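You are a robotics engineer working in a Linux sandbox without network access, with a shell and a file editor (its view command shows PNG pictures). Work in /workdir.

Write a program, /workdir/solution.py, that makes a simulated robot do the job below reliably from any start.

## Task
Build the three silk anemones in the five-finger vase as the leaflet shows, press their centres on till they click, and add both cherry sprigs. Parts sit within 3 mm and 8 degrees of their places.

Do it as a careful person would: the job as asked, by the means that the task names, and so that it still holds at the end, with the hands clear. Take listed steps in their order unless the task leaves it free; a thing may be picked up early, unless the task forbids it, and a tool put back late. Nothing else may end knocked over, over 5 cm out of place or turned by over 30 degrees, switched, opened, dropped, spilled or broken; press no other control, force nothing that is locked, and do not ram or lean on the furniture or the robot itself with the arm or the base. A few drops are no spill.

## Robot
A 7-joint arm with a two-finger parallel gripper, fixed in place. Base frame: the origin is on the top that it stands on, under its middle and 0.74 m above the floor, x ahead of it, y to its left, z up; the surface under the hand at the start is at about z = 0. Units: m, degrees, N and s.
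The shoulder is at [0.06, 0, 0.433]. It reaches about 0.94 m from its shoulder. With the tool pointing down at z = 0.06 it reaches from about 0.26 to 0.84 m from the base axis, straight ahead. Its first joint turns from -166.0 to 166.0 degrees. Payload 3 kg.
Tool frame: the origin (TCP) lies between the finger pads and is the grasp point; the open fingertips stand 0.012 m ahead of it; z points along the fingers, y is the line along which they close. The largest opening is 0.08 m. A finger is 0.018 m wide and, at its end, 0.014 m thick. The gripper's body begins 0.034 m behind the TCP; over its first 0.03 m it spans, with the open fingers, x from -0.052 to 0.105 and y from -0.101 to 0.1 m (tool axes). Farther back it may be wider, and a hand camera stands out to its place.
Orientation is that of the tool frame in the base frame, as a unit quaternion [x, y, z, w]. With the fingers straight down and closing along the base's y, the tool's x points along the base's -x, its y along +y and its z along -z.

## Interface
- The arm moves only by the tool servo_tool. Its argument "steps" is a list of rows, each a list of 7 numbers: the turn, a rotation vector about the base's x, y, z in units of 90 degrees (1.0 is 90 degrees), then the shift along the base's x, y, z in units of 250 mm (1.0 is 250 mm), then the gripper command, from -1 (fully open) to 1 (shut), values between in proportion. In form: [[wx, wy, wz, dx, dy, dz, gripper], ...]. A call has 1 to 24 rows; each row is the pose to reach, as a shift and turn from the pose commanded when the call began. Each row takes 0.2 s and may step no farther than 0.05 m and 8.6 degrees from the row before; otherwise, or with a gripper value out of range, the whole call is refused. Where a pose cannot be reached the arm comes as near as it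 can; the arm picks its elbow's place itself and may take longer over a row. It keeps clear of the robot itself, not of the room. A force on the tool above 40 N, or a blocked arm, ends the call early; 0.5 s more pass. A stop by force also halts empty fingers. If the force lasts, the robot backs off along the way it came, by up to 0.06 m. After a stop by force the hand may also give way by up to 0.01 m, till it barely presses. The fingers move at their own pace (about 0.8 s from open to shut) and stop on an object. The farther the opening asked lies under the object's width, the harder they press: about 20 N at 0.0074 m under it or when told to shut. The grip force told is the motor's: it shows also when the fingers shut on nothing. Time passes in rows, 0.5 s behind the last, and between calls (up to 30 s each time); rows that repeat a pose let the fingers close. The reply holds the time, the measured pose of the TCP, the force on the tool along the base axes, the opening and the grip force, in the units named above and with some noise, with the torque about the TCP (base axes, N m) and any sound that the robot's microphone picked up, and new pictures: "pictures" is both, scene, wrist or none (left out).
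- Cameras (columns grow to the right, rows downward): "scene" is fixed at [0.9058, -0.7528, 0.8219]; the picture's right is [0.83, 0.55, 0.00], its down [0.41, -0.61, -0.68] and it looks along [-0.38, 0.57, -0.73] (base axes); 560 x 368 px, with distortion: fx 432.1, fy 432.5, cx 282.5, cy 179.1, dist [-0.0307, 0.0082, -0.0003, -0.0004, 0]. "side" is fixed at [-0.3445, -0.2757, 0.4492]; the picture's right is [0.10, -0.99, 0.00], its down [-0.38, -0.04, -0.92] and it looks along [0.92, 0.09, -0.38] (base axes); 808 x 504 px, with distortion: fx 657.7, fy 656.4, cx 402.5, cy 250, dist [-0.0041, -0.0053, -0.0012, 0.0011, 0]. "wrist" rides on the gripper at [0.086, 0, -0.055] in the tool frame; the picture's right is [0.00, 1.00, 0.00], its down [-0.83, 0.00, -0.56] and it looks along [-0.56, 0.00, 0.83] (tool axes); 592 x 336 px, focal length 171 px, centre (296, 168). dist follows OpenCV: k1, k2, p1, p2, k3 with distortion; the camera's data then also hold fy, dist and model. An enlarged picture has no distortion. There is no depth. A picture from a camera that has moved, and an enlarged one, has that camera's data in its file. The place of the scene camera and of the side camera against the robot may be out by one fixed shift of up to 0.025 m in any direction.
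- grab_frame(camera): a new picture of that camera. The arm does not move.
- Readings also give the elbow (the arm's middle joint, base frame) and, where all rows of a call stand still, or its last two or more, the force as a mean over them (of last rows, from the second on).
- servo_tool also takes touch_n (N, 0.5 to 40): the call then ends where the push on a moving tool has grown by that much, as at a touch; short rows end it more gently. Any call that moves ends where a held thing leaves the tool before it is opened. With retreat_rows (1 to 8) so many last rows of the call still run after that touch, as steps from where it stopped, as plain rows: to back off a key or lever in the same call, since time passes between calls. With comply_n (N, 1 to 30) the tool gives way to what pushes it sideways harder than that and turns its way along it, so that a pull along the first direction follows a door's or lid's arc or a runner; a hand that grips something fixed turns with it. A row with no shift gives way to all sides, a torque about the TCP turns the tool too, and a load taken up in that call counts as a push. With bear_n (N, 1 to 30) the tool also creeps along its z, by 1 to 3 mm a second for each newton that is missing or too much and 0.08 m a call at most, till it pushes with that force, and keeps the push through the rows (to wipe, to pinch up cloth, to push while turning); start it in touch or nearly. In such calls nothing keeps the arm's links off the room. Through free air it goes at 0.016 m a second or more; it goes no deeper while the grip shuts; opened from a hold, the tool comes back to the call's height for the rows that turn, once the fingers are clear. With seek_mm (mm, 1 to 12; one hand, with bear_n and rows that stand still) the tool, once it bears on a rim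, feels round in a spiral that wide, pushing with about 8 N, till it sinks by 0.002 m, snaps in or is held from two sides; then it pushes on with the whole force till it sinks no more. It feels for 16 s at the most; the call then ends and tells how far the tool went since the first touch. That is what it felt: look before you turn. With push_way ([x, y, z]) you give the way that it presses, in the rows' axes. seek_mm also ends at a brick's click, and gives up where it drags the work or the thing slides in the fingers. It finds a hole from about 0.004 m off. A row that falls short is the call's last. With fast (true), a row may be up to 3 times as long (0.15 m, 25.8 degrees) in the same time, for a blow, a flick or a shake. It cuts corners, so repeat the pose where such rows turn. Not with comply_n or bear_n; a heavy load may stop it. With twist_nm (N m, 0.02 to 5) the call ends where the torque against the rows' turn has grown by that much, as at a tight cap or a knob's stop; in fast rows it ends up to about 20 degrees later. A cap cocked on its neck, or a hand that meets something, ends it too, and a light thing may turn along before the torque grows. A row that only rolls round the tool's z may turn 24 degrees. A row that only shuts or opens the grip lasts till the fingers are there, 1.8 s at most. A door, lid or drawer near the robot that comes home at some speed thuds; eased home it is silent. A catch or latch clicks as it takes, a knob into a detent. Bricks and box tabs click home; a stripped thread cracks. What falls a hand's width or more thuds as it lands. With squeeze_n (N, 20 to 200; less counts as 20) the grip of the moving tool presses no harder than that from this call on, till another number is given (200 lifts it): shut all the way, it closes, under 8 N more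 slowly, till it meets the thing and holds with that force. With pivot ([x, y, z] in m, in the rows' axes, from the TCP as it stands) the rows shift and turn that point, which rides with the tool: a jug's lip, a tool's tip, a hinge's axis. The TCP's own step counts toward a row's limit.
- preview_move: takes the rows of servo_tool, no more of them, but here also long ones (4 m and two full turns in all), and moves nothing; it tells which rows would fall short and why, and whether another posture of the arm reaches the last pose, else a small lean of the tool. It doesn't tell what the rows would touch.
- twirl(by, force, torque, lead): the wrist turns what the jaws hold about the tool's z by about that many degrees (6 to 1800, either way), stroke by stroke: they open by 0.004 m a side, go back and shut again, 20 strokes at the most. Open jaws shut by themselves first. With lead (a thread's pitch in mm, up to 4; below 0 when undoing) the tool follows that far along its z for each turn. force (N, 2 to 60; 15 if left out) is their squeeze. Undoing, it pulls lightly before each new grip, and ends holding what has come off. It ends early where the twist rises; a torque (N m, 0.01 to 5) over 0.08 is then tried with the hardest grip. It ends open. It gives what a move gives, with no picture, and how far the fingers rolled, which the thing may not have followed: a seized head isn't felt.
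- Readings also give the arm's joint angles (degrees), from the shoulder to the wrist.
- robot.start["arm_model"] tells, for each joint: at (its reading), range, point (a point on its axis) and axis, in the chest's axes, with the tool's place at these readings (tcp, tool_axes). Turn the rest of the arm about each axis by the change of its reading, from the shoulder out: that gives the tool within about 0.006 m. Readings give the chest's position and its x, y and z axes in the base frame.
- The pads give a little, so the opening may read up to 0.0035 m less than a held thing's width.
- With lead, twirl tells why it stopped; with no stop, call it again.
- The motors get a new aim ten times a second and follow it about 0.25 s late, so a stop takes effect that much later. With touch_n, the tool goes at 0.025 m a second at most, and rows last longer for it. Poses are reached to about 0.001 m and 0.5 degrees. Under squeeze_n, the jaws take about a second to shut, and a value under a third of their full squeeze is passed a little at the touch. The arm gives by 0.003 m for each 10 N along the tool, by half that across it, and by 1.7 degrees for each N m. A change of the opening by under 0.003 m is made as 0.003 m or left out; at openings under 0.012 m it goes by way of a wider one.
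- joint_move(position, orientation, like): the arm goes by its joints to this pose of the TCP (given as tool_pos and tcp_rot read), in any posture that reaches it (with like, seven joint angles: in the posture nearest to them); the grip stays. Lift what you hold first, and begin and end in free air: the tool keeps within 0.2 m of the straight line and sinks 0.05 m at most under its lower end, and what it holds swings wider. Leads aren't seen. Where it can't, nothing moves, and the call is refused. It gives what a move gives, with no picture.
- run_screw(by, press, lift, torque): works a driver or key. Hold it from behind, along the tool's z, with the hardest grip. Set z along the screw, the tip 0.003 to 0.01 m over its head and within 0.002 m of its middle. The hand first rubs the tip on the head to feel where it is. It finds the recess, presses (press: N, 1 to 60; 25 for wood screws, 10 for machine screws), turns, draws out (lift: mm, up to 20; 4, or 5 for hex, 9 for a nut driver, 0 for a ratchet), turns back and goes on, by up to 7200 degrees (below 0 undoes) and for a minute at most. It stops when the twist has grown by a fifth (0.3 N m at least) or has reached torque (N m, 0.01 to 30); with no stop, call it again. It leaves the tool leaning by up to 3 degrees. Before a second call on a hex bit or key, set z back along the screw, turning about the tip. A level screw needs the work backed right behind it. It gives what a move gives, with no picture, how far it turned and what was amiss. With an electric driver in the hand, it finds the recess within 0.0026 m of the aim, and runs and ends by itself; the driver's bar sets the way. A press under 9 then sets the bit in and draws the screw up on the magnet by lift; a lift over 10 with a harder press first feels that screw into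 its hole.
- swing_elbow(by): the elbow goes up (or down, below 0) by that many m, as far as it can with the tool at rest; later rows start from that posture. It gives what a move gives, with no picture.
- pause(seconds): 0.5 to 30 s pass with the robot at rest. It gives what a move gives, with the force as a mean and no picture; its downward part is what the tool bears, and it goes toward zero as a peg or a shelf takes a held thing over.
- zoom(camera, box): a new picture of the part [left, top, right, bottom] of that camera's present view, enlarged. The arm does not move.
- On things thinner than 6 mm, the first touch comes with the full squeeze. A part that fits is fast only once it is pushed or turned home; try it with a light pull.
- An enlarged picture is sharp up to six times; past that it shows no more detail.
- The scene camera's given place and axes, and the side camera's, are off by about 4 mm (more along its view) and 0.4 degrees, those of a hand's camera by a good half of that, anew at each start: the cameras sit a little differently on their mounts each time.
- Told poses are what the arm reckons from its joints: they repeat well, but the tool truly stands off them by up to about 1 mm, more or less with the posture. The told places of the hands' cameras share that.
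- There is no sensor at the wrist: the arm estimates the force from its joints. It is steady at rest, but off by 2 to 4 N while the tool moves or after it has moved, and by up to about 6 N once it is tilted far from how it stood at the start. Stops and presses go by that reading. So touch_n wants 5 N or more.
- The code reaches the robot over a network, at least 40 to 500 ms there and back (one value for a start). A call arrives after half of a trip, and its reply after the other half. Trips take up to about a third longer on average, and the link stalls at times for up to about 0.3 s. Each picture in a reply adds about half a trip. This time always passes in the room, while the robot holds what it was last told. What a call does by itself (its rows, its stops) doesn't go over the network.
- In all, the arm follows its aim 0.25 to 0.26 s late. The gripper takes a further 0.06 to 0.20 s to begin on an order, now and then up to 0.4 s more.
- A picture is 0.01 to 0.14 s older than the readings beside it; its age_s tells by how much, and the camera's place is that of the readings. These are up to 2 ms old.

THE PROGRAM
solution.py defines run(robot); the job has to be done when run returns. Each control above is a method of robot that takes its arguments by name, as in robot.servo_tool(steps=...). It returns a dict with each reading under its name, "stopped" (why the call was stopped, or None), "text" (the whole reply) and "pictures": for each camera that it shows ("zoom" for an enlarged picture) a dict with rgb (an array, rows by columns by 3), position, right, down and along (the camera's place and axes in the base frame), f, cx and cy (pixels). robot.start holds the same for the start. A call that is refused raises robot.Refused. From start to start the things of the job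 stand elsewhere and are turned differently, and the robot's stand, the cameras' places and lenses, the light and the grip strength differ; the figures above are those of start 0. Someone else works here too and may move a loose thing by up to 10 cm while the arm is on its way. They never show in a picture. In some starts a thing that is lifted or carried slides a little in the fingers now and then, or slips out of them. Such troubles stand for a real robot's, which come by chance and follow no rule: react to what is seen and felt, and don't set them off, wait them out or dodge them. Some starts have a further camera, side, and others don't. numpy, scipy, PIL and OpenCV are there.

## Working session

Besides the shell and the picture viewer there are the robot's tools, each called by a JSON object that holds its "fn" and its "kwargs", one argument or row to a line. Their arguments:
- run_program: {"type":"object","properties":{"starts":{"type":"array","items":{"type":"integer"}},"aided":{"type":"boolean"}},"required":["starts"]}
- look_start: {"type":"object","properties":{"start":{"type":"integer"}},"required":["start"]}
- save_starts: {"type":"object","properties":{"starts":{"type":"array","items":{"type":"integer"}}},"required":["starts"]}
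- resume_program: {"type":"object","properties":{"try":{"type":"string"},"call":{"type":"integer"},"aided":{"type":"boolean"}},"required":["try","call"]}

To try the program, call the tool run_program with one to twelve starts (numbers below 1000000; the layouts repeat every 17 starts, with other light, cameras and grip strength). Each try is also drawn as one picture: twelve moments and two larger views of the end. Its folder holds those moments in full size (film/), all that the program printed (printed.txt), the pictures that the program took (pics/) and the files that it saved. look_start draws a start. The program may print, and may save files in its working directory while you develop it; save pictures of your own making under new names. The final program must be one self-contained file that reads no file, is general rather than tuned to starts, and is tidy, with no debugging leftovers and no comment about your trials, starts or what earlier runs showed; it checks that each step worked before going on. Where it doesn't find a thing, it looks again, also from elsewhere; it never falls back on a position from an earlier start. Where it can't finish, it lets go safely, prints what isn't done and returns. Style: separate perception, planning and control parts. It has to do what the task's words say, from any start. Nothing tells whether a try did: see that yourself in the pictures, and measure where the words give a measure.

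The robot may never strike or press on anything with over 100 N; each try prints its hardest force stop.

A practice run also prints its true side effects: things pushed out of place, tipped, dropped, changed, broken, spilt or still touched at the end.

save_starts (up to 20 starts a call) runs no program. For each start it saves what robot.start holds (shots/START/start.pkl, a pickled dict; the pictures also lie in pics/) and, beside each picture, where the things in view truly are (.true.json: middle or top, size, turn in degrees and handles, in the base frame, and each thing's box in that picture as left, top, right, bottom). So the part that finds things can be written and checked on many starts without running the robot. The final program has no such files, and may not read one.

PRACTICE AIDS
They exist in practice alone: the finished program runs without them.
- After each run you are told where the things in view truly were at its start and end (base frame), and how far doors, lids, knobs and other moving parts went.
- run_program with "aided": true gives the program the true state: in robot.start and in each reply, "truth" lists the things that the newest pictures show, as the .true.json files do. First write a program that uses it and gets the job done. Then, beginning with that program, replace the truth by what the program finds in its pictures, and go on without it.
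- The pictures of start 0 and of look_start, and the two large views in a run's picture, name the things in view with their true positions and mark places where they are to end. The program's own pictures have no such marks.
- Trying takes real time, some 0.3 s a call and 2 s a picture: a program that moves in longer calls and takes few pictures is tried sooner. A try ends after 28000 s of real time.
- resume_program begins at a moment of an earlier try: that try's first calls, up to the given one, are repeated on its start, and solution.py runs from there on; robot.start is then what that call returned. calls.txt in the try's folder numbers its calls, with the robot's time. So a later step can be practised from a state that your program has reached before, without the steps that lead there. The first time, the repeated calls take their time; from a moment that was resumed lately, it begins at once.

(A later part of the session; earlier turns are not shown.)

{"fn": "run_program", "kwargs": {
  "starts": [3,9,15],
  "aided": true
}}

```text
start 3: the program ran to its end; ended at 615 s after 391 calls; force stops 0; side effects: none; picture: runs/022_start3/film.png
truly, at the start (base frame, m): five-finger vase middle [0.451, -0.011, 0.04], turned 95.0 degrees; short flower stem middle [0.177, -0.204, 0.065], turned 20.0 degrees; calyx middle [0.298, -0.323, 0.005], turned -109.0 degrees; large petal ring middle [0.776, -0.167, 0.009], turned -113.0 degrees; small petal ring middle [0.55, -0.08, 0.008], turned 34.0 degrees; long flower stem middle [0.301, -0.159, 0.083], turned 20.0 degrees; calyx middle [0.349, -0.073, 0.005], turned 171.0 degrees; large petal ring middle [0.551, -0.211, 0.009], turned -157.0 degrees; small petal ring middle [0.424,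 -0.167, 0.008], turned 7.0 degrees; short flower stem middle [0.218, -0.189, 0.065], turned 20.0 degrees; calyx middle [0.207, -0.267, 0.005], turned -12.0 degrees; large petal ring middle [0.387, -0.312, 0.009], turned -149.0 degrees; small petal ring middle [0.637, -0.308, 0.008], turned -49.0 degrees; cherry blossom sprig middle [0.342, -0.144, 0.063], turned 20.0 degrees; cherry blossom sprig middle [0.259, -0.174, 0.063], turned 20.0 degrees; flower centre middle [0.326, 0.001, 0.01], turned -124.0 degrees
truly, at the end (base frame, m): five-finger vase middle [0.451, -0.011, 0.04], turned 95.0 degrees; short flower stem middle [0.176, -0.203, 0.065], turned 20.0 degrees; calyx middle [0.714, -0.297, 0.005], turned 3.0 degrees; large petal ring middle [0.669, -0.116, 0.009], turned -134.0 degrees; small petal ring middle [0.581, -0.073, 0.008], turned 103.0 degrees; long flower stem middle [0.543, 0.021, 0.026], turned -96.0 degrees; calyx middle [0.296, -0.25, 0.005], turned 169.0 degrees; large petal ring middle [0.502, -0.169, 0.009], turned -40.0 degrees; small petal ring middle [0.391, -0.252, 0.008], turned 4.0 degrees; short flower stem middle [0.468, 0.135, 0.005], turned 92.0 degrees; calyx middle [0.394, -0.252, 0.009], turned 95.0 degrees; large petal ring middle [0.614, -0.18, 0.009], turned -172.0 degrees; small petal ring middle [0.498, -0.255, 0.008], turned 93.0 degrees; cherry blossom sprig middle [0.341, -0.143, 0.063], turned 20.0 degrees; cherry blossom sprig middle [0.392, 0.163, 0.009], turned -168.0 degrees; flower centre middle [0.749, -0.092, 0.009], turned -74.0 degrees

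start 9: the program ran to its end; ended at 556 s after 391 calls; force stops 0; side effects: none; picture: runs/022_start9/film.png
truly, at the start (base frame, m): five-finger vase middle [0.439, -0.241, 0.04], turned -9.0 degrees; short flower stem middle [0.092, -0.161, 0.065], turned -1.0 degrees; calyx middle [0.285, -0.36, 0.005], turned 35.0 degrees; large petal ring middle [0.672, -0.285, 0.009], turned 131.0 degrees; small petal ring middle [0.796, -0.104, 0.008], turned 151.0 degrees; long flower stem middle [0.224, -0.163, 0.083], turned -1.0 degrees; calyx middle [0.284, -0.303, 0.005], turned 5.0 degrees; large petal ring middle [0.79, -0.262, 0.009], turned -111.0 degrees; small petal ring middle [0.576, -0.402, 0.008], turned -72.0 degrees; short flower stem middle [0.136, -0.161, 0.065], turned -1.0 degrees; calyx middle [0.339, -0.116, 0.005], turned 26.0 degrees; large petal ring middle [0.393, -0.367, 0.009], turned -87.0 degrees; small petal ring middle [0.423, -0.075, 0.008], turned -43.0 degrees; cherry blossom sprig middle [0.268, -0.164, 0.063], turned -1.0 degrees; cherry blossom sprig middle [0.18, -0.162, 0.063], turned -1.0 degrees; flower centre middle [0.233, -0.03, 0.01], turned -40.0 degrees
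truly, at the end (base frame, m): five-finger vase middle [0.439, -0.241, 0.04], turned -9.0 degrees; short flower stem middle [0.283, -0.27, 0.005], turned 14.0 degrees; calyx middle [0.246, -0.243, 0.005], turned -125.0 degrees; large petal ring middle [0.649, -0.23, 0.009], turned 161.0 degrees; small petal ring middle [0.78, -0.149, 0.008], turned -124.0 degrees; long flower stem middle [0.438, -0.017, 0.005], turned 115.0 degrees; calyx middle [0.605, -0.219, 0.005], turned 71.0 degrees; large petal ring middle [0.468, -0.1, 0.009], turned -113.0 degrees; small petal ring middle [0.647, -0.188, 0.015], turned -109.0 degrees; short flower stem middle [0.136, -0.161, 0.065], turned -1.0 degrees; calyx middle [0.313, 0.004, 0.005], turned -9.0 degrees; large petal ring middle [0.607, -0.084, 0.009], turned -21.0 degrees; small petal ring middle [0.398, 0.062, 0.008], turned -139.0 degrees; cherry blossom sprig middle [0.375, -0.123, 0.009], turned -140.0 degrees; cherry blossom sprig middle [0.18, -0.162, 0.063], turned -1.0 degrees; flower centre middle [0.559, -0.123, 0.009], turned 88.0 degrees

start 15: the program ran to its end; ended at 580 s after 392 calls; force stops 0; side effects: none; picture: runs/022_start15/film.png
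truly, at the start (base frame, m): five-finger vase middle [0.518, -0.197, 0.04], turned 92.0 degrees; short flower stem middle [0.202, -0.087, 0.065], turned -2.0 degrees; calyx middle [0.204, -0.268, 0.005], turned -54.0 degrees; large petal ring middle [0.804, -0.042, 0.009], turned 76.0 degrees; small petal ring middle [0.784, -0.195, 0.008], turned -163.0 degrees; long flower stem middle [0.334, -0.091, 0.083], turned -2.0 degrees; calyx middle [0.17, -0.323, 0.005], turned 99.0 degrees; large petal ring middle [0.701, -0.308, 0.009], turned -153.0 degrees; small petal ring middle [0.613, -0.296, 0.008], turned 94.0 degrees; short flower stem middle [0.246, -0.088, 0.065], turned -2.0 degrees; calyx middle [0.449, -0.021, 0.005], turned -33.0 degrees; large petal ring middle [0.64, -0.103, 0.009], turned -134.0 degrees; small petal ring middle [0.83, -0.128, 0.008], turned 2.0 degrees; cherry blossom sprig middle [0.378, -0.092, 0.063], turned -2.0 degrees; cherry blossom sprig middle [0.29, -0.089, 0.063], turned -2.0 degrees; flower centre middle [0.343, -0.23, 0.01], turned 26.0 degrees
truly, at the end (base frame, m): five-finger vase middle [0.598, -0.154, 0.04], turned 86.0 degrees; short flower stem middle [0.431, 0.155, 0.005], turned -76.0 degrees; calyx middle [0.415, -0.067, 0.005], turned -85.0 degrees; large petal ring middle [0.552, 0.11, 0.009], turned -119.0 degrees; small petal ring middle [0.366, 0.132, 0.018], turned 112.0 degrees; long flower stem middle [0.444, -0.232, 0.006], turned 41.0 degrees; calyx middle [0.411, -0.019, 0.005], turned 114.0 degrees; large petal ring middle [0.509, -0.034, 0.009], turned 50.0 degrees; small petal ring middle [0.649, -0.163, 0.017], turned -116.0 degrees; short flower stem middle [0.244, -0.087, 0.065],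 turned -2.0 degrees; calyx middle [0.556, 0.016, 0.005], turned -9.0 degrees; large petal ring middle [0.673, -0.074, 0.009], turned 7.0 degrees; small petal ring middle [0.787, -0.069, 0.008], turned 36.0 degrees; cherry blossom sprig middle [0.376, -0.091, 0.063], turned -2.0 degrees; cherry blossom sprig middle [0.712, -0.259, 0.009], turned 77.0 degrees; flower centre middle [0.347, -0.144, 0.01], turned -176.0 degrees
```

```bash
cd /workdir && for s in 3 9 15; do grep -h "DROP\|LIES\|CLOSE\|skip\|Error\|OVERV" runs/022_start$s/log.txt | sed 's/^\[[0-9]*\] //' | cut -c1-110 | paste -sd' ' | sed 's/DROP/\nDROP/g; s/LIES [a-z ]*//g; s/CLOSE [a-z ]*//g'; done
```

```text
DROP white large ring 115.04287207632899 [ 0.53 -0.22  0.  ] [14, 15] [([0.502, -0.169, 0.009], [0.061, 0.058, 0.018])] [16, 17] [ 0.5  -0.17  0.01] 
DROP red large ring 95.0268230398029 [ 0.68 -0.16  0.  ] [20, 21] [([0.67, -0.116, 0.009], [0.061, 0.058, 0.018])] [22, 23] [ 0.67 -0.12  0.01] 
DROP blue large ring 59.817697409800424 [ 0.59 -0.22  0.  ] [26, 27] [([0.614, -0.18, 0.009], [0.061, 0.058, 0.018])] [28, 29] [ 0.61 -0.18  0.01] 
DROP red small ring 59.94072691736262 [ 0.56 -0.07  0.  ] [32, 33] [([0.581, -0.073, 0.008], [0.046, 0.044, 0.016])] [34, 35] [ 0.58 -0.07  0.01] 
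DROP blue small ring 95.14152092694016 [ 0.53 -0.28  0.  ] [38, 39] [([0.498, -0.255, 0.008], [0.046, 0.044, 0.016])] [40, 41] [ 0.5  -0.26  0.01] skip the white small ring isn't where it was 
DROP calyx 95.11837877419993 [ 0.35 -0.25  0.  ] [45, 46] [([0.296, -0.25, 0.005], [0.028, 0.028, 0.01])] [47, 48] [ 0.3  -0.25  0.01] 
DROP calyx 60.1257227096032 [ 0.38 -0.25  0.  ] [51, 52] [([0.394, -0.252, 0.009], [0.028, 0.028, 0.01])] [53, 54] [ 0.39 -0.25  0.01] 
DROP calyx 115.34431024292451 [ 0.74 -0.22  0.  ] [57, 58] [([0.714, -0.297, 0.005], [0.028, 0.028, 0.01])] [59, 60] [ 0.71 -0.3   0.01] 
DROP centre 95.03956859473558 [ 0.77 -0.19  0.  ] [63, 64] [([0.749, -0.092, 0.009], [0.018, 0.018, 0.02])] [65, 66] [ 0.75 -0.09  0.01] 
DROP centre 114.80964210562311 [ 0.59 -0.28  0.  ] [69, 70] [] [71, 72] [ 0.59 -0.28  0.01] 
DROP centre 94.94548635169834 [ 0.71 -0.22  0.  ] [75, 76] [] [77, 78] [ 0.71 -0.22  0.01] 
DROP long stem 20.09465445635287 [0.56 0.02 0.  ] [81, 82] [([0.543, 0.021, 0.026], [0.014, 0.014, 0.154])] [83, 84] [0.54 0.02 0.03] 
DROP short stem 20.177044218329666 [0.53 0.11 0.  ] [87, 88] [([0.468, 0.135, 0.005], [0.014, 0.014, 0.118])] [89, 90] [0.47 0.14 0.01] 
DROP sprig 19.798835383180847 [0.32 0.08 0.  ] [93, 94] [([0.392, 0.163, 0.009], [0.019, 0.019, 0.114])] [95, 96] [0.39 0.16 0.01] OVERVIEW [97, 98, 99, 100, 101, 102]

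DROP blue large ring 115.06825348112045 [ 0.6  -0.15  0.  ] [14, 15] [([0.607, -0.084, 0.009], [0.061, 0.058, 0.018])] [16, 17] [ 0.61 -0.08  0.01] 
DROP red large ring 114.98627697440276 [ 0.66 -0.21  0.  ] [20, 21] [([0.648, -0.229, 0.009], [0.061, 0.058, 0.018])] [22, 23] [ 0.65 -0.23  0.01] 
DROP white large ring 95.17210251149424 [ 0.51 -0.12  0.  ] [26, 27] [([0.469, -0.101, 0.009], [0.061, 0.058, 0.018])] [28, 29] [ 0.47 -0.1   0.01] 
DROP blue small ring 60.04054246753571 [0.42 0.03 0.  ] [32, 33] [([0.4, 0.06, 0.008], [0.046, 0.044, 0.016])] [34, 35] [0.4  0.06 0.01] 
DROP red small ring 60.04969467615384 [ 0.75 -0.15  0.  ] [38, 39] [([0.78, -0.149, 0.008], [0.046, 0.044, 0.016])] [40, 41] [ 0.78 -0.15  0.01] 
DROP white small ring 60.01193742873451 [ 0.57 -0.18  0.  ] [44, 45] [([0.646, -0.188, 0.016], [0.046, 0.044, 0.016])] [46, 47] [ 0.65 -0.19  0.02] 
DROP calyx 95.0449606034637 [ 0.54 -0.15  0.  ] [50, 51] [([0.313, 0.004, 0.005], [0.028, 0.028, 0.01])] [52, 53] [0.31 0.   0.01] 
DROP calyx 114.80772736075178 [ 0.54 -0.15  0.  ] [56, 57] [([0.605, -0.219, 0.005], [0.028, 0.028, 0.01])] [58, 59] [ 0.6  -0.22  0.01] 
DROP calyx 59.9674271236791 [ 0.24 -0.3   0.  ] [62, 63] [([0.24, -0.242, 0.005], [0.028, 0.028, 0.01])] [64, 65] [ 0.24 -0.24  0.01] 
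DROP centre 114.98578795973975 [ 0.54 -0.15  0.  ] [68, 69] [([0.559, -0.123, 0.009], [0.018, 0.018, 0.02])] [70, 71] [ 0.56 -0.12  0.01] 
DROP centre 59.98038142603517 [ 0.6  -0.33  0.  ] [74, 75] [] [76, 77] [ 0.6  -0.33  0.01] 
DROP centre 94.9931783641132 [ 0.12 -0.3   0.  ] [80, 81] [] [82, 83] [ 0.12 -0.3   0.01] 
DROP long stem 20.001077949424115 [0.48 0.   0.  ] [86, 87] [([0.438, -0.017, 0.005], [0.014, 0.014, 0.154])] [88, 89] [ 0.44 -0.02  0.01] 
DROP short stem 19.97906945718516 [ 0.3  -0.33  0.  ] [92, 93] [([0.283, -0.27, 0.005], [0.014, 0.014, 0.118])] [94, 95] [ 0.28 -0.27  0.01] 
DROP sprig 19.72064439857983 [ 0.36 -0.12  0.  ] [98, 99] [([0.375, -0.123, 0.009], [0.019, 0.019, 0.114])] [100, 101] [ 0.38 -0.12  0.01] OVERVIEW [102, 103, 104, 105, 106, 107]

DROP red large ring 59.96573973646601 [0.53 0.11 0.  ] [14, 15] [([0.552, 0.11, 0.009], [0.061, 0.058, 0.018])] [16, 17] [0.55 0.11 0.01] 
DROP blue large ring 115.00290499186711 [ 0.65 -0.07  0.  ] [20, 21] [([0.663, -0.079, 0.009], [0.061, 0.058, 0.018])] [22, 23] [ 0.66 -0.08  0.01] 
DROP white large ring 115.01290067226535 [ 0.56 -0.01  0.  ] [26, 27] [([0.509, -0.035, 0.009], [0.061, 0.058, 0.018])] [28, 29] [ 0.51 -0.04  0.01] 
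DROP white small ring 95.05897986004695 [ 0.65 -0.19  0.  ] [32, 33] [([0.65, -0.147, 0.019], [0.046, 0.044, 0.016])] [34, 35] [ 0.65 -0.15  0.02] 
DROP red small ring 115.20029202599841 [0.41 0.11 0.  ] [38, 39] [([0.367, 0.117, 0.008], [0.046, 0.044, 0.016]), ([0.649, -0.163, 0.017], [0.046, [40, 41] [0.37 0.12 0.01] 
DROP blue small ring 94.8965683073879 [ 0.77 -0.16  0.  ] [44, 45] [([0.649, -0.163, 0.017], [0.046, 0.044, 0.016]), ([0.787, -0.069, 0.008], [0.04 [46, 47] [ 0.65 -0.16  0.02] 
DROP calyx 94.98397342074279 [0.59 0.02 0.  ] [50, 51] [([0.556, 0.016, 0.005], [0.028, 0.028, 0.01])] [52, 53] [0.56 0.02 0.01] 
DROP calyx 114.92708825392339 [0.47 0.08 0.  ] [56, 57] [([0.415, -0.067, 0.005], [0.028, 0.028, 0.01])] [58, 59] [ 0.41 -0.07  0.01] 
DROP calyx 114.96621304379997 [0.47 0.08 0.  ] [62, 63] [] [64, 65] [0.47 0.08 0.01] skip the centre isn't where it was 
DROP centre 95.02080158556733 [ 0.59 -0.04  0.  ] [69, 70] [] [71, 72] [ 0.59 -0.04  0.01] 
DROP centre 115.06825348112045 [ 0.38 -0.22  0.  ] [75, 76] [([0.347, -0.144, 0.01], [0.018, 0.018, 0.02])] [77, 78] [ 0.35 -0.14  0.01] 
DROP long stem 20.13063950657961 [ 0.41 -0.19  0.  ] [81, 82] [([0.444, -0.232, 0.006], [0.014, 0.014, 0.154])] [83, 84] [ 0.44 -0.23  0.01] 
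DROP short stem 20.181010873041256 [0.47 0.17 0.  ] [87, 88] [([0.431, 0.155, 0.005], [0.014, 0.014, 0.118])] [89, 90] [0.43 0.15 0.01] 
DROP sprig 19.996350762338842 [ 0.77 -0.16  0.  ] [93, 94] [([0.712, -0.259, 0.009], [0.019, 0.019, 0.114])] [95, 96] [ 0.71 -0.26  0.01] OVERVIEW [97, 98, 99, 100, 101, 102]
```

```bash
cd /workdir && wc -l dev/src/*.py && cat dev/src/00_head.py dev/src/10_geometry.py dev/src/15_things.py
```

```text
    13 dev/src/00_head.py
    94 dev/src/10_geometry.py
   165 dev/src/15_things.py
   177 dev/src/20_pictures.py
   181 dev/src/22_survey.py
   228 dev/src/24_fit.py
   195 dev/src/26_parts.py
   402 dev/src/30_kinematics.py
   214 dev/src/34_plans.py
   116 dev/src/40_control.py
   417 dev/src/50_task.py
  2202 total
"""Builds three silk anemones and two cherry sprigs in a five-finger vase."""
from dataclasses import dataclass, field, replace
from functools import cached_property
from itertools import chain

import cv2
import numpy as np
from numpy.lib.stride_tricks import sliding_window_view
from scipy import ndimage
from scipy.optimize import least_squares, minimize
from scipy.sparse.csgraph import dijkstra
from scipy.spatial.distance import cdist
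from scipy.spatial.transform import Rotation

# ======================================================================================
# Geometry
# ======================================================================================

UP = np.array([0.0, 0.0, 1.0])


def unit(v):
    v = np.asarray(v, float)
    return v / np.maximum(np.linalg.norm(v, axis=-1, keepdims=True), 1e-12)


def turn(rotvec):
    return Rotation.from_rotvec(rotvec).as_matrix()


def rotvec_of(matrix):
    return Rotation.from_matrix(matrix).as_rotvec()


def angle_between(a, b):
    """Angle in degrees."""
    return np.degrees(np.arccos(np.clip(np.sum(unit(a) * unit(b), -1), -1.0, 1.0)))


def heading(yaw):
    return np.stack([np.cos(yaw), np.sin(yaw), np.zeros_like(yaw)], -1)


def frame_about(axis):
    """Rotation that takes the base's z to this axis by the shortest way."""
    side = np.cross(UP, axis)
    if np.linalg.norm(side) < 1e-9:
        return np.eye(3) if axis[2] > 0 else np.diag([1.0, -1.0, -1.0])
    return turn(unit(side) * np.radians(angle_between(UP, axis)))


def circle(centre, axis, radius, count=48):
    t = np.arange(count) * 2 * np.pi / count
    return centre + radius * heading(t) @ frame_about(unit(axis)).T


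def segment(a, b, spacing):
    count = max(2, int(np.ceil(np.linalg.norm(np.subtract(b, a)) / spacing)) + 1)
    return np.linspace(a, b, count)


def sheet(corner, edge_a, edge_b, spacing):
    zero = np.zeros(3)
    a, b = segment(zero, edge_a, spacing), segment(zero, edge_b, spacing)
    return (corner + a[:, None] + b[None]).reshape(-1, 3)


def tool_rotation(yaw, pitch=0.0, axis=UP):
    """Tool pointing against the axis, its camera facing along yaw; a pitch (degrees) above 0
    swings the fingers the way the camera faces."""
    yaw, pitch = np.broadcast_arrays(np.asarray(yaw, float), np.radians(pitch))
    spin = turn(yaw.reshape(-1, 1) * UP)
    lean = turn(pitch.reshape(-1, 1) * np.array([0.0, -1.0, 0.0]))
    result = frame_about(axis) @ spin @ np.diag([-1.0, 1.0, -1.0]) @ lean
    return result.reshape(yaw.shape + (3, 3))


@dataclass
class Pose:
    """Place and turn of the tool in the base frame."""
    p: np.ndarray
    R: np.ndarray

    def to_base(self, points):
        return self.p + np.asarray(points) @ self.R.T

    def to_tool(self, points):
        return (np.asarray(points) - self.p) @ self.R

    def shifted(self, shift):
        return Pose(self.p + shift, self.R)


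@dataclass
class Spot:
    """A round part: the middle of its foot and the direction from there to its top."""
    foot: np.ndarray
    axis: np.ndarray

    def at(self, height):
        return self.foot + np.multiply.outer(height, self.axis)

    def in_tool(self, pose):
        return Spot(pose.to_tool(self.foot), self.axis @ pose.R)

    def in_base(self, pose):
        return Spot(pose.to_base(self.foot), pose.R @ self.axis)

# ======================================================================================
# The things of the job: their shapes, and what is known of where they are
# ======================================================================================

def balls(points, radius):
    points = np.reshape(points, (-1, 3))
    return np.column_stack([points, np.broadcast_to(radius, len(points))])


@dataclass(frozen=True, eq=False)
class Kind:
    """A round part; its outline is a list of (height, radius) from the foot up."""
    name: str
    outline: tuple
    hold: float              # the height on it to which the fingertips reach when it stands
    waist: float             # the height at which it is taken when it has fallen over
    widths: tuple            # the least and the most that the grip reads on it
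    pitches: tuple           # the tool's pitches against its axis at which it can be seen and placed
    rise: float = 0.0        # the height of its hub, on which the next part rests
    play: float = 0.0        # how far it sits above the hub under it

    @property
    def height(self):
        return self.outline[-1][0]

    @property
    def radius(self):
        return max(radius for _, radius in self.outline)

    def radius_at(self, height):
        return np.interp(height, *np.transpose(self.outline))

    @cached_property
    def spheres(self):
        """Spheres that cover the part as it stands at the origin."""
        found = []
        for height in np.linspace(0.001, self.height - 0.001, int(self.height / 0.004) + 2):
            radius = self.radius_at(height)
            if radius < 0.005:
                found.append(balls(UP * height, radius))
            else:
                found.append(balls(circle(UP * height, UP, radius - 0.001, int(radius / 0.0008)), 0.0015))
        return np.vstack(found)


PIN_LENGTH, PIN_RADIUS, COLLAR_RADIUS, SHAFT_RADIUS = 0.0263, 0.0028, 0.0068, 0.0035


def stem_kind(name, length):
    seat = length - PIN_LENGTH
    outline = ((0, SHAFT_RADIUS), (seat - 0.0084, SHAFT_RADIUS), (seat - 0.0024, COLLAR_RADIUS), (seat, COLLAR_RADIUS),
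               (seat + 1e-5, PIN_RADIUS), (length - 0.003, PIN_RADIUS), (length, 0.00135))
    return Kind(name, outline, hold=seat + 0.002, waist=length - 0.05, widths=(0.001, 0.012), pitches=(-95, 95))


LONG_STEM, SHORT_STEM = stem_kind("long stem", 0.154), stem_kind("short stem", 0.118)
SPRIG = Kind("sprig", ((0, SHAFT_RADIUS), (0.066, SHAFT_RADIUS), (0.07, 0.0095), (0.114, 0.0095)),
             hold=0.099, waist=0.092, widths=(0.004, 0.023), pitches=(-30, 95))
CALYX = Kind("calyx", ((0, 0.01), (0.01, 0.0137)),
             hold=0.002, waist=0.008, widths=(0.018, 0.031), pitches=(-60, 25), rise=0.01)
LARGE_RING = Kind("large ring", ((0, 0.013), (0.006, 0.022), (0.013, 0.028), (0.018, 0.03)),
                  hold=0.005, waist=0.015, widths=(0.045, 0.064), pitches=(-60, 14), rise=0.0036, play=0.0004)
SMALL_RING = Kind("small ring", ((0, 0.012), (0.006, 0.018), (0.012, 0.0215), (0.016, 0.0225)),
                  hold=0.0095, waist=0.013, widths=(0.033, 0.049), pitches=(-60, 12), rise=0.0036, play=0.0003)
CENTRE = Kind("centre", ((0, 0.0085), (0.012, 0.0088), (0.014, 0.0086), (0.016, 0.0078), (0.018, 0.0062),
                         (0.019, 0.0044), (0.02, 0.0015)),
              hold=0.009, waist=0.01, widths=(0.011, 0.021), pitches=(-60, 30), rise=0.02, play=0.001)
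HUB_RADIUS, HOLE_RADIUS = 0.0105, 0.0032
STEMS, RINGS = (LONG_STEM, SHORT_STEM), (LARGE_RING, SMALL_RING)
RODS = STEMS + (SPRIG,)


@dataclass(eq=False)
class Part:
    kind: Kind
    colour: str
    spot: Spot
    sunk: float = 0.0        # how much of its foot is hidden in the rack or the vase

    def __str__(self):
        return f"{self.colour} {self.kind.name}" if self.kind in RINGS else self.kind.name

    @property
    def middle(self):
        return self.spot.at(self.kind.height / 2)

    def spheres(self):
        local = self.kind.spheres
        return balls(self.spot.foot + local[:, :3] @ frame_about(self.spot.axis).T, local[:, 3])


@dataclass
class Fixture:
    """Something that stands on the table: its middle there and the heading of its long side."""
    middle: np.ndarray
    yaw: float

    @property
    def along(self):
        return heading(self.yaw)

    @property
    def across(self):
        return heading(self.yaw + np.pi / 2)

    def place(self, local):
        return self.middle + np.asarray(local) @ np.stack([self.along, self.across, UP])

    def local(self, points):
        return (points - self.middle) @ np.stack([self.along, self.across, UP], 1)

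    def spheres(self):
        local = self.shape()
        return balls(self.place(local[:, :3]), local[:, 3])


class Vase(Fixture):
    SIZE = (0.22, 0.076)
    MOUTHS = np.array([(-0.0839, 0, 0.07605), (-0.0418, 0, 0.0769), (0, 0, 0.0772),
                       (0.0418, 0, 0.0769), (0.0839, 0, 0.07605)])
    LEANS = np.radians([-15.2, -7.5, 0.0, 7.5, 15.2])
    RIM_RADIUS, FUNNEL_RADIUS, BORE_RADIUS, FUNNEL_DEPTH = 0.0115, 0.0066, 0.00407, 0.0026
    DEPTH = 0.0283

    def mouth(self, tube):
        lean = self.LEANS[tube]
        return Spot(self.place(self.MOUTHS[tube]), self.along * np.sin(lean) + UP * np.cos(lean))

    @classmethod
    def shape(cls):
        found = [balls(segment([-0.06, 0, 0.02], [0.06, 0, 0.02], 0.012), 0.039),
                 balls([(-0.082, 0, 0.024), (0.082, 0, 0.024)], 0.031)]
        for tube in range(5):
            mouth = cls(np.zeros(3), 0.0).mouth(tube)
            found += [balls(mouth.at(np.array([-0.012, -0.02, -0.028])), 0.0125),
                      balls(circle(mouth.at(-0.002), mouth.axis, 0.01, 12), 0.0025)]
        return np.vstack(found)


class Rack(Fixture):
    SIZE, HEIGHT, FLOOR = (0.222, 0.044), 0.024, 0.006
    HOLES = np.arange(-2, 3) * 0.044

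    def hole(self, index):
        return Spot(self.place([self.HOLES[index], 0, self.FLOOR]), UP)

    @classmethod
    def shape(cls):
        length, width = np.subtract(cls.SIZE, 0.008)
        top = sheet(np.array([-length / 2, -width / 2, cls.HEIGHT - 0.004]), [length, 0, 0], [0, width, 0], 0.009)
        return np.vstack([balls(top, 0.006), balls(segment([-0.09, 0, 0.003], [0.09, 0, 0.003], 0.012), 0.023)])


class Leaflet(Fixture):
    """Its middle is that of the front edge; it leans back towards across."""
    WIDTH, DEPTH, TOP = 0.422, 0.19, np.array([0.0, 0.151, 0.265])

    @classmethod
    def shape(cls):
        left, width = np.array([0.008 - cls.WIDTH / 2, 0.01, -0.005]), [cls.WIDTH - 0.016, 0, 0]
        back = left + [0, cls.DEPTH - 0.02, 0]
        return np.vstack([balls(sheet(left, width, cls.TOP, 0.02), 0.016),
                          balls(sheet(back, width, left + cls.TOP - back, 0.03), 0.02),
                          balls(sheet(left, width, back - left, 0.025), 0.016)])
```

```bash
cd /workdir && cat dev/src/50_task.py
```

```text
# ======================================================================================
# The job
# ======================================================================================

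class Trouble(Exception):
    """A step didn't work out."""


class Missing(Trouble):
    """A part isn't where it was thought to be; it may lie near this place."""

    def __init__(self, part, near):
        super().__init__(f"the {part} isn't where it was")
        self.part, self.near = part, near


class VaseMoved(Trouble):
    """The vase doesn't show where it was."""


FLOWERS = {0: "red", 4: "blue", 2: "white"}    # tube and colour; the tall middle one is dressed last
STEPS = ([(2, LONG_STEM, None), (0, SHORT_STEM, None), (4, SHORT_STEM, None)]
         + [(tube, kind, colour if kind in RINGS else None)
            for kind in (CALYX, LARGE_RING, SMALL_RING, CENTRE) for tube, colour in FLOWERS.items()]
         + [(1, SPRIG, None), (3, SPRIG, None)])


class Job:
    def __init__(self, robot):
        self.arm, self.kin = Arm(robot), Kinematics(robot.start)
        self.planner = Planner(self.kin, self.arm.mount)
        self.scene = Scene(find_table([Picture(data) for data in robot.start["pictures"].values()]))
        self.part = self.held = None     # what the fingers hold, and its spot in tool axes

    # ---- moving ----

    def space(self, without=()):
        return Space(self.kin, self.scene.spheres(without), self.scene.walls())

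    def check_hold(self):
        if self.part is not None and self.arm.opening < self.part.kind.widths[0]:
            part, self.part, self.held = self.part, None, None
            raise Missing(part, self.arm.pose.p * [1, 1, 0])

    def travel(self, plan, space=None):
        arm = self.arm
        load = None if self.part is None else Load(self.part.kind, self.held)
        way = find_way(space or self.space(), arm.opening, load, arm.q, plan.q)
        if way is None:
            raise Trouble("no free way for the arm")
        for q in way:
            self.hop(q)

    def hop(self, q, splits=3):
        """One straight move of the joints; in halves where the arm won't take it whole."""
        arm, pose = self.arm, self.kin.forward(q)
        arrived = arm.joint_move(pose, q)
        if arrived is None and splits:
            self.hop((arm.q + q) / 2, splits - 1)
            return self.hop(q, splits - 1)
        if arrived is None:
            arrived = arm.line(pose)
        self.check_hold()
        if not arrived:
            raise Trouble("the arm was stopped on its way")

    # ---- looking round ----

    def overview(self):
        """Pictures of the whole table from high above."""
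        table, arm, pictures = self.scene.table, self.arm, []
        if self.scene.leaflet is None:
            walls = [(table.place(0.0, side * table.half[1]), -side * table.across) for side in (1, -1)]
            walls = [wall for wall in walls if Space(self.kin, robot_stand(), [wall]).gap(arm.q[None], 0.08)[0] > 0]
            lid = sheet(table.place(*-table.half) + UP * 0.2, table.along * 2 * table.half[0],
                        table.across * 2 * table.half[1], 0.08)
            lid = lid[np.linalg.norm((lid - self.kin.shoulder)[:, :2], axis=1) > 0.2]
            space = Space(self.kin, np.vstack([robot_stand(), balls(lid, 0.06)]), walls)
        else:
            space = self.space()
        outward = np.sign(table.along @ (table.middle - self.kin.shoulder))
        for place in np.array([(0, 1), (1, 1), (1, -1), (0, -1), (-1, -1), (-1, 1)]) * outward:
            target = table.place(*(place * table.half * [0.6, 0.5]))
            plan = self.planner.overhead(space, table.place(*(place * table.half * [0.5, 0.3])), target,
                                         table.along * outward, arm.q)
            if plan:
                self.travel(plan, space)
                pictures.append(arm.look_ahead(target))
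        return pictures

    def look_round(self):
        scene = self.scene
        pictures = self.overview()
        scene.table = find_table(pictures)
        scene.leaflet, scene.vase = find_leaflet(pictures, scene.table), find_vase(pictures, scene.table)
        scene.rack = rack = find_rack(pictures, scene.table, scene.vase)
        scene.loose = [Part(LONG_STEM, "green", rack.hole(index)) for index in range(5)]
        self.calibrate()
        for picture in pictures:
            picture.correct(self.arm.camera_error)
        scene.leaflet = find_leaflet(pictures, scene.table)
        scene.rack = find_rack(pictures, scene.table, scene.vase)
        loose = find_loose(pictures, scene.table, scene.spheres())
        scene.loose = self.look_at_rack() + loose

    def look_again(self):
        scene = self.scene
        pictures = self.overview()
        vase = find_vase(pictures, scene.table)
        if vase is not None and np.linalg.norm(vase.middle - scene.vase.middle) > 0.008:
            scene.move_vase(vase)
        scene.loose = [part for part in scene.loose if part.sunk]
        scene.loose += find_loose(pictures, scene.table, scene.spheres())

    def search(self, near):
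        """Look at the table round a place from two sides, and note what lies there."""
        arm, scene, pictures, yaws = self.arm, self.scene, [], YAWS[::3]
        for _ in range(2):
            plan = self.planner.view(self.space(), near, 0.33, yaws, [10, 20, 30], [40, 30], arm.q)
            if plan:
                self.travel(plan)
                pictures.append(arm.look_ahead(near))
                yaws = yaws[heading(yaws) @ plan.ready.R[:, 0] > -0.1]
        fixed = scene.spheres([part for part in scene.loose if not part.sunk])
        for part in find_loose(pictures, scene.table, fixed):
            if all(np.linalg.norm(part.spot.foot - other.spot.foot) > 0.02 for other in scene.loose):
                scene.loose.append(part)

    def calibrate(self):
        """Find the vase's exact place, and how the hand's camera sits, from several sides."""
        arm, vase, space, pictures = self.arm, self.scene.vase, self.space(), []
        target = vase.mouth(2).foot
        for side in range(4):
            spread = np.radians([0, -15, 15, -30, 30])
            plan = self.planner.view(space, target, 0.15, vase.yaw + np.pi / 4 + side * np.pi / 2 + spread,
                                     [35, 25, 15], [35, 25], arm.q, costs=np.abs(spread))
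            if plan:
                self.travel(plan, space)
                pictures.append(arm.look(vase.spheres()[-70:, :3]))
        vase, fit = fit_vase(vase, pictures, 0.012, np.array([0.003] * 3 + [0.3] * 3))
        arm.camera_error = fit.camera_error
        self.scene.vase = vase

    def look_at_rack(self):
        rack, arm, space = self.scene.rack, self.arm, self.space()
        spread = np.radians([0, -20, 20, -40, 40])
        yaws = np.concatenate([rack.yaw + side * np.pi / 2 + spread for side in (1, -1)])
        plan = self.planner.view(space, rack.place([0, 0, 0.08]), 0.27, yaws, [40, 30], [30, 20, 40], arm.q,
                                 costs=np.tile(np.abs(spread), 2))
        self.travel(plan, space)
        picture = arm.look(rack.place([(s, 0, z) for s in (-0.11, 0.11) for z in (0.0, 0.17)]))
        return find_racked([picture], rack)

    # ---- picking up ----

    def look_at(self, kind, spot, margin, low=0.0):
        return self.arm.look(np.vstack([circle(spot.at(height), spot.axis, kind.radius + margin, 8)
                                        for height in (low - margin / 2, kind.height + margin / 2)]))

    def measure(self, part, radius):
        """Look at a part that stands on the table or in the rack."""
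        picture = self.look_at(part.kind, part.spot, radius, part.sunk)
        lean = 1.5 if part.sunk else 0.0
        spot, fit = fit_part(part, [picture], Pose(part.spot.at(part.sunk), np.eye(3)),
                             [radius / 2, radius / 2, 0.0002, lean, lean, 0], radius, self.scene.spheres([part]))
        if fit.support >= SURE and fit.visible > 0.1:
            part.spot = spot
        elif not (part.kind is SPRIG and blossoms_show(picture, part.spot)):
            raise Missing(part, part.spot.foot * [1, 1, 0])

    def pick(self, part, held, plan):
        arm, kind = self.arm, part.kind
        arm.grip(open_width(kind))
        self.travel(plan)
        self.measure(part, 0.012)
        back = plan.ready.p - plan.work.p
        grasp = pose_holding(held, part.spot, plan.work.R)
        arm.line(grasp.shifted(back * 0.6), rest=0)
        try:
            if not arm.line(grasp, touch_n=8):
                raise Missing(part, part.spot.foot * [1, 1, 0])
            self.measure(part, 0.004)
            arm.settle(pose_holding(held, part.spot, plan.work.R))
            arm.grip(0.0)
            if not kind.widths[0] < arm.opening < kind.widths[1]:
                arm.grip(open_width(kind))
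                raise Missing(part, part.spot.foot * [1, 1, 0])
            self.part, self.held = part, part.spot.in_tool(arm.pose)
            self.scene.loose.remove(part)
        finally:
            arm.line(arm.aim.shifted(back), step=0.01)
        self.check_hold()

    # ---- putting in place ----

    def entry(self, tube):
        stack = self.scene.stacks[tube]
        if not stack:
            return self.scene.vase.mouth(tube)
        return Spot(stack[0].spot.at(stack[0].kind.height), stack[0].spot.axis)

    def depths(self, tube, kind):
        """How far under the entry the part's foot may be let go, and sits home."""
        entry = self.entry(tube)
        home = (entry.foot - self.scene.seat(tube, kind).foot) @ entry.axis
        return 0.012 if kind in RODS else 0.0038 if kind is CENTRE else 0.006, home

    def plan_placing(self, tube, kind, held, avoid=None, squeeze=0.0):
        return self.planner.placing(self.space(self.scene.stacks[tube][:1]), kind, held, self.entry(tube),
                                    self.depths(tube, kind), self.arm.q, avoid, squeeze)

    def measure_held(self):
        """Look at the held part; how far it has moved in the fingers."""
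        part, pose, before = self.part, self.arm.pose, self.held
        part.spot, part.sunk = self.held.in_base(pose), 0.0
        part.spot, fit = fit_held(part, self.look_at(part.kind, part.spot, 0.008))
        if fit.support < SURE:
            raise Trouble(f"the {part} doesn't sit well in the fingers")
        self.held = part.spot.in_tool(pose)
        return np.linalg.norm(self.held.foot - before.foot) + 0.03 * np.linalg.norm(self.held.axis - before.axis)

    def measure_entry(self, tube):
        scene, stack, entry = self.scene, self.scene.stacks[tube], self.entry(tube)
        blockers = scene.spheres(stack + [scene.vase])
        if self.part is not None:
            blockers = np.vstack([blockers, self.part.spheres()])
        if stack:
            picture = self.arm.look(np.vstack([circle(entry.at(z), entry.axis, 0.018, 8) for z in (0.004, -0.035)]))
            spot, fit = fit_pin(stack, [picture], 0.005, blockers)
        else:
            picture = self.arm.look(circle(entry.foot, entry.axis, 0.025, 8))
            spot, fit = fit_mouth(entry, [picture], 0.005, blockers)
        if fit.support < 0.3:
            raise VaseMoved("the vase isn't where it was")
        if not stack:
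            return spot
        scene.move_stack(tube, fit.move)
        return self.entry(tube)

    def bring(self, tube, avoid):
        """Carry the held part over its place; the depth that it may go to from there."""
        for _ in range(4):
            plan = self.plan_placing(tube, self.part.kind, self.held, avoid, 0.003)
            if plan is None:
                raise Trouble(f"no way to put the {self.part} in place")
            entry = self.entry(tube)
            depth = (entry.foot - plan.work.to_base(self.held.foot)) @ entry.axis
            self.travel(plan)
            if self.measure_held() < 0.004:
                return depth
        raise Trouble(f"the {self.part} keeps sliding in the fingers")

    def insert(self, tube, depth):
        """Lower the held part into the tube or onto the pin; whether it went far enough."""
        arm, part, entry = self.arm, self.part, self.measure_entry(tube)
        least, level = self.depths(tube, part.kind)[0], pose_holding(self.held, entry, arm.pose.R)
        above = level.shifted(entry.axis * ((arm.pose.p - level.p) @ entry.axis))
        if np.linalg.norm(above.p - arm.pose.p) > 0.005:
            arm.line(above, rest=0)
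        arm.settle(level.shifted(entry.axis * 0.003))
        self.check_hold()
        level = arm.aim.shifted(-entry.axis * 0.003)
        for _ in range(2):
            arm.line(level.shifted(-entry.axis * depth), step=0.004, touch_n=8)
            reached = (entry.foot - arm.pose.to_base(self.held.foot)) @ entry.axis
            if not least < reached < depth - 0.003:
                break
        self.check_hold()
        _log("DEPTH", part, tube, round(reached * 1000, 1), round(depth * 1000, 1))
        part.spot = self.held.in_base(arm.pose)
        spot, fit = fit_held(part, self.look_at(part.kind, part.spot, 0.008))
        _log("INHAND", (spot.foot - part.spot.foot) * 1000, angle_between(spot.axis, part.spot.axis).round(1), round(fit.support, 2))
        if reached > least - 0.0015:
            return True
        arm.line(above)
        self.check_hold()
        return False

    def place(self, tube):
        arm, part, scene, avoid = self.arm, self.part, self.scene, None
        for _ in range(4):
            if self.insert(tube, self.bring(tube, avoid)):
                break
            avoid = arm.pose.R
        else:
            raise Trouble(f"the {part} doesn't go on")
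        axis, stack = self.entry(tube).axis, scene.stacks[tube]
        arm.grip(open_width(part.kind))
        self.part = self.held = None
        part.spot, part.sunk = scene.seat(tube, part.kind), 0.0 if stack else Vase.DEPTH + 0.001
        stack.append(part)
        arm.line(arm.aim.shifted(axis * 0.045), step=0.015)
        picture = self.look_at(part.kind, part.spot, 0.01, part.sunk)
        if part.kind in RODS:
            spot, fit = fit_part(part, [picture], Pose(part.spot.at(part.sunk), frame_about(axis)),
                                 [0.0005, 0.0005, 0.005, 1, 1, 0], 0.008, scene.spheres(stack + [scene.vase]))
        else:
            spot, fit = fit_on_pin(part, stack[0], [picture])
        _log("SEAT", part, round((spot.foot - part.spot.foot) @ axis * 1000, 2), angle_between(spot.axis, axis).round(1), round(fit.support, 2))
        if part.kind is CENTRE:
            self.press(tube)

    def press(self, tube):
        arm, stack = self.arm, self.scene.stacks[tube]
        centre, axis = stack[-1], stack[-1].spot.axis
        arm.grip(0.0)
        plan = self.planner.pressing(self.space([stack[0], centre]), Spot(centre.spot.at(CENTRE.height), axis), arm.q)
        if plan is None:
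            raise Trouble("no way to press the centre")
        self.travel(plan)
        top = plan.work
        arm.line(top.shifted(axis * 0.008))
        arm.heard = ""
        for force in (12, 16, 20, 25):
            arm.line(top.shifted(-axis * 0.012), step=0.003, touch_n=force)
            _log("PRESS", force, ((arm.pose.p - top.p) @ axis * 1000).round(2))
            if "snap" in arm.heard or "click" in arm.heard:
                break
        arm.line(plan.ready)
        spot, fit = fit_on_pin(centre, stack[0], [self.look_at(CENTRE, centre.spot, 0.01)])
        _log("SEAT pressed", round((spot.foot - centre.spot.foot) @ axis * 1000, 2))

    def choose(self, tube, kind, parts):
        """The part, its spot in the hand and the plan that serve best for both taking and placing."""
        best, placings = (np.inf, None, None, None), {}
        for part, grasp in sorted(((part, grasp) for part in parts for grasp in grasps_of(part)),
                                  key=lambda option: abs(pitch_of(option[1].held))):
            pitch = round(pitch_of(grasp.held))
            cost = abs(pitch) * 0.05
            if cost >= best[0] or not kind.pitches[0] <= pitch <= kind.pitches[1]:
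                continue
            if pitch not in placings:
                placings[pitch] = self.plan_placing(tube, kind, grasp.held)
            cost += placings[pitch].cost if placings[pitch] else np.inf
            plan = cost < best[0] and self.planner.grasp(self.space([part]), part, grasp, self.arm.q)
            if plan and cost + plan.cost < best[0]:
                best = (cost + plan.cost, part, grasp.held, plan)
        return best[1:]

    def set_down(self):
        """Leave the held part on a free place of the table, and see how it lies there."""
        arm, kind = self.arm, self.part.kind
        plan = self.planner.setting_down(self.space(), self.scene.table, kind, self.held, arm.q)
        if plan is None:
            raise Trouble(f"no free place for the {self.part}")
        self.travel(plan)
        arm.line(plan.work, touch_n=6)
        near = self.held.in_base(arm.pose).at(kind.height / 2) * [1, 1, 0]
        arm.grip(open_width(kind))
        self.part = self.held = None
        arm.line(plan.ready)
        self.search(near)

    def shift(self, parts):
        """Move one of the parts to where, or turn it so that, it can be taken better."""
        for part, grasp in ((part, grasp) for part in parts for grasp in grasps_of(part)):
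            plan = self.planner.grasp(self.space([part]), part, grasp, self.arm.q)
            if plan:
                self.pick(part, grasp.held, plan)
                return self.set_down()
        raise Trouble(f"the {parts[0]} is out of the hand's reach")

    def clear_tight_places(self):
        """Move away the parts that the growing flowers would shut in."""
        for part in [part for part in self.scene.loose if not part.sunk]:
            later = replace(self.scene, loose=[], stacks=[[] for _ in self.scene.stacks])
            for tube, kind, colour in STEPS[:max(i for i, step in enumerate(STEPS) if step[1] is part.kind)]:
                later.stacks[tube].append(Part(kind, colour, later.seat(tube, kind)))
            space = Space(self.kin, later.spheres(), later.walls())
            if not any(self.planner.grasp(space, part, grasp, self.arm.q) for grasp in grasps_of(part)):
                self.shift([part])

    def take(self, tube, kind, colour):
        """Get a part into the hand so that it can be put in place, or at least nearer to that."""
        def parts():
            return [part for part in self.scene.loose if part.kind is kind and colour in (None, part.colour)]
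        if not parts():
            self.look_again()
        if not parts():
            raise Trouble(f"no {kind.name} is to be seen")
        part, held, plan = self.choose(tube, kind, parts())
        self.pick(part, held, plan) if plan else self.shift(parts())

    def do_step(self, tube, kind, colour):
        for _ in range(4):
            try:
                if self.part is None:
                    self.take(tube, kind, colour)
                if self.part is not None:
                    return self.place(tube)
            except Missing as missing:
                if missing.part in self.scene.loose:
                    self.scene.loose.remove(missing.part)
                self.search(missing.near)
            except VaseMoved:
                self.look_again()
            except Trouble:
                if self.part is not None:
                    raise
        _log("GAVE UP", tube, kind.name)
        return False

    def run(self):
        self.look_round()
        self.clear_tight_places()
        failed = set()
        for step in STEPS:
            if step[0] not in failed and self.do_step(*step) is False:
                failed.add(step[0])
        self.arm.line(self.arm.aim.shifted(UP * 0.03))
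        _log("END", failed)


def run(robot):
    Job(robot).run()
```

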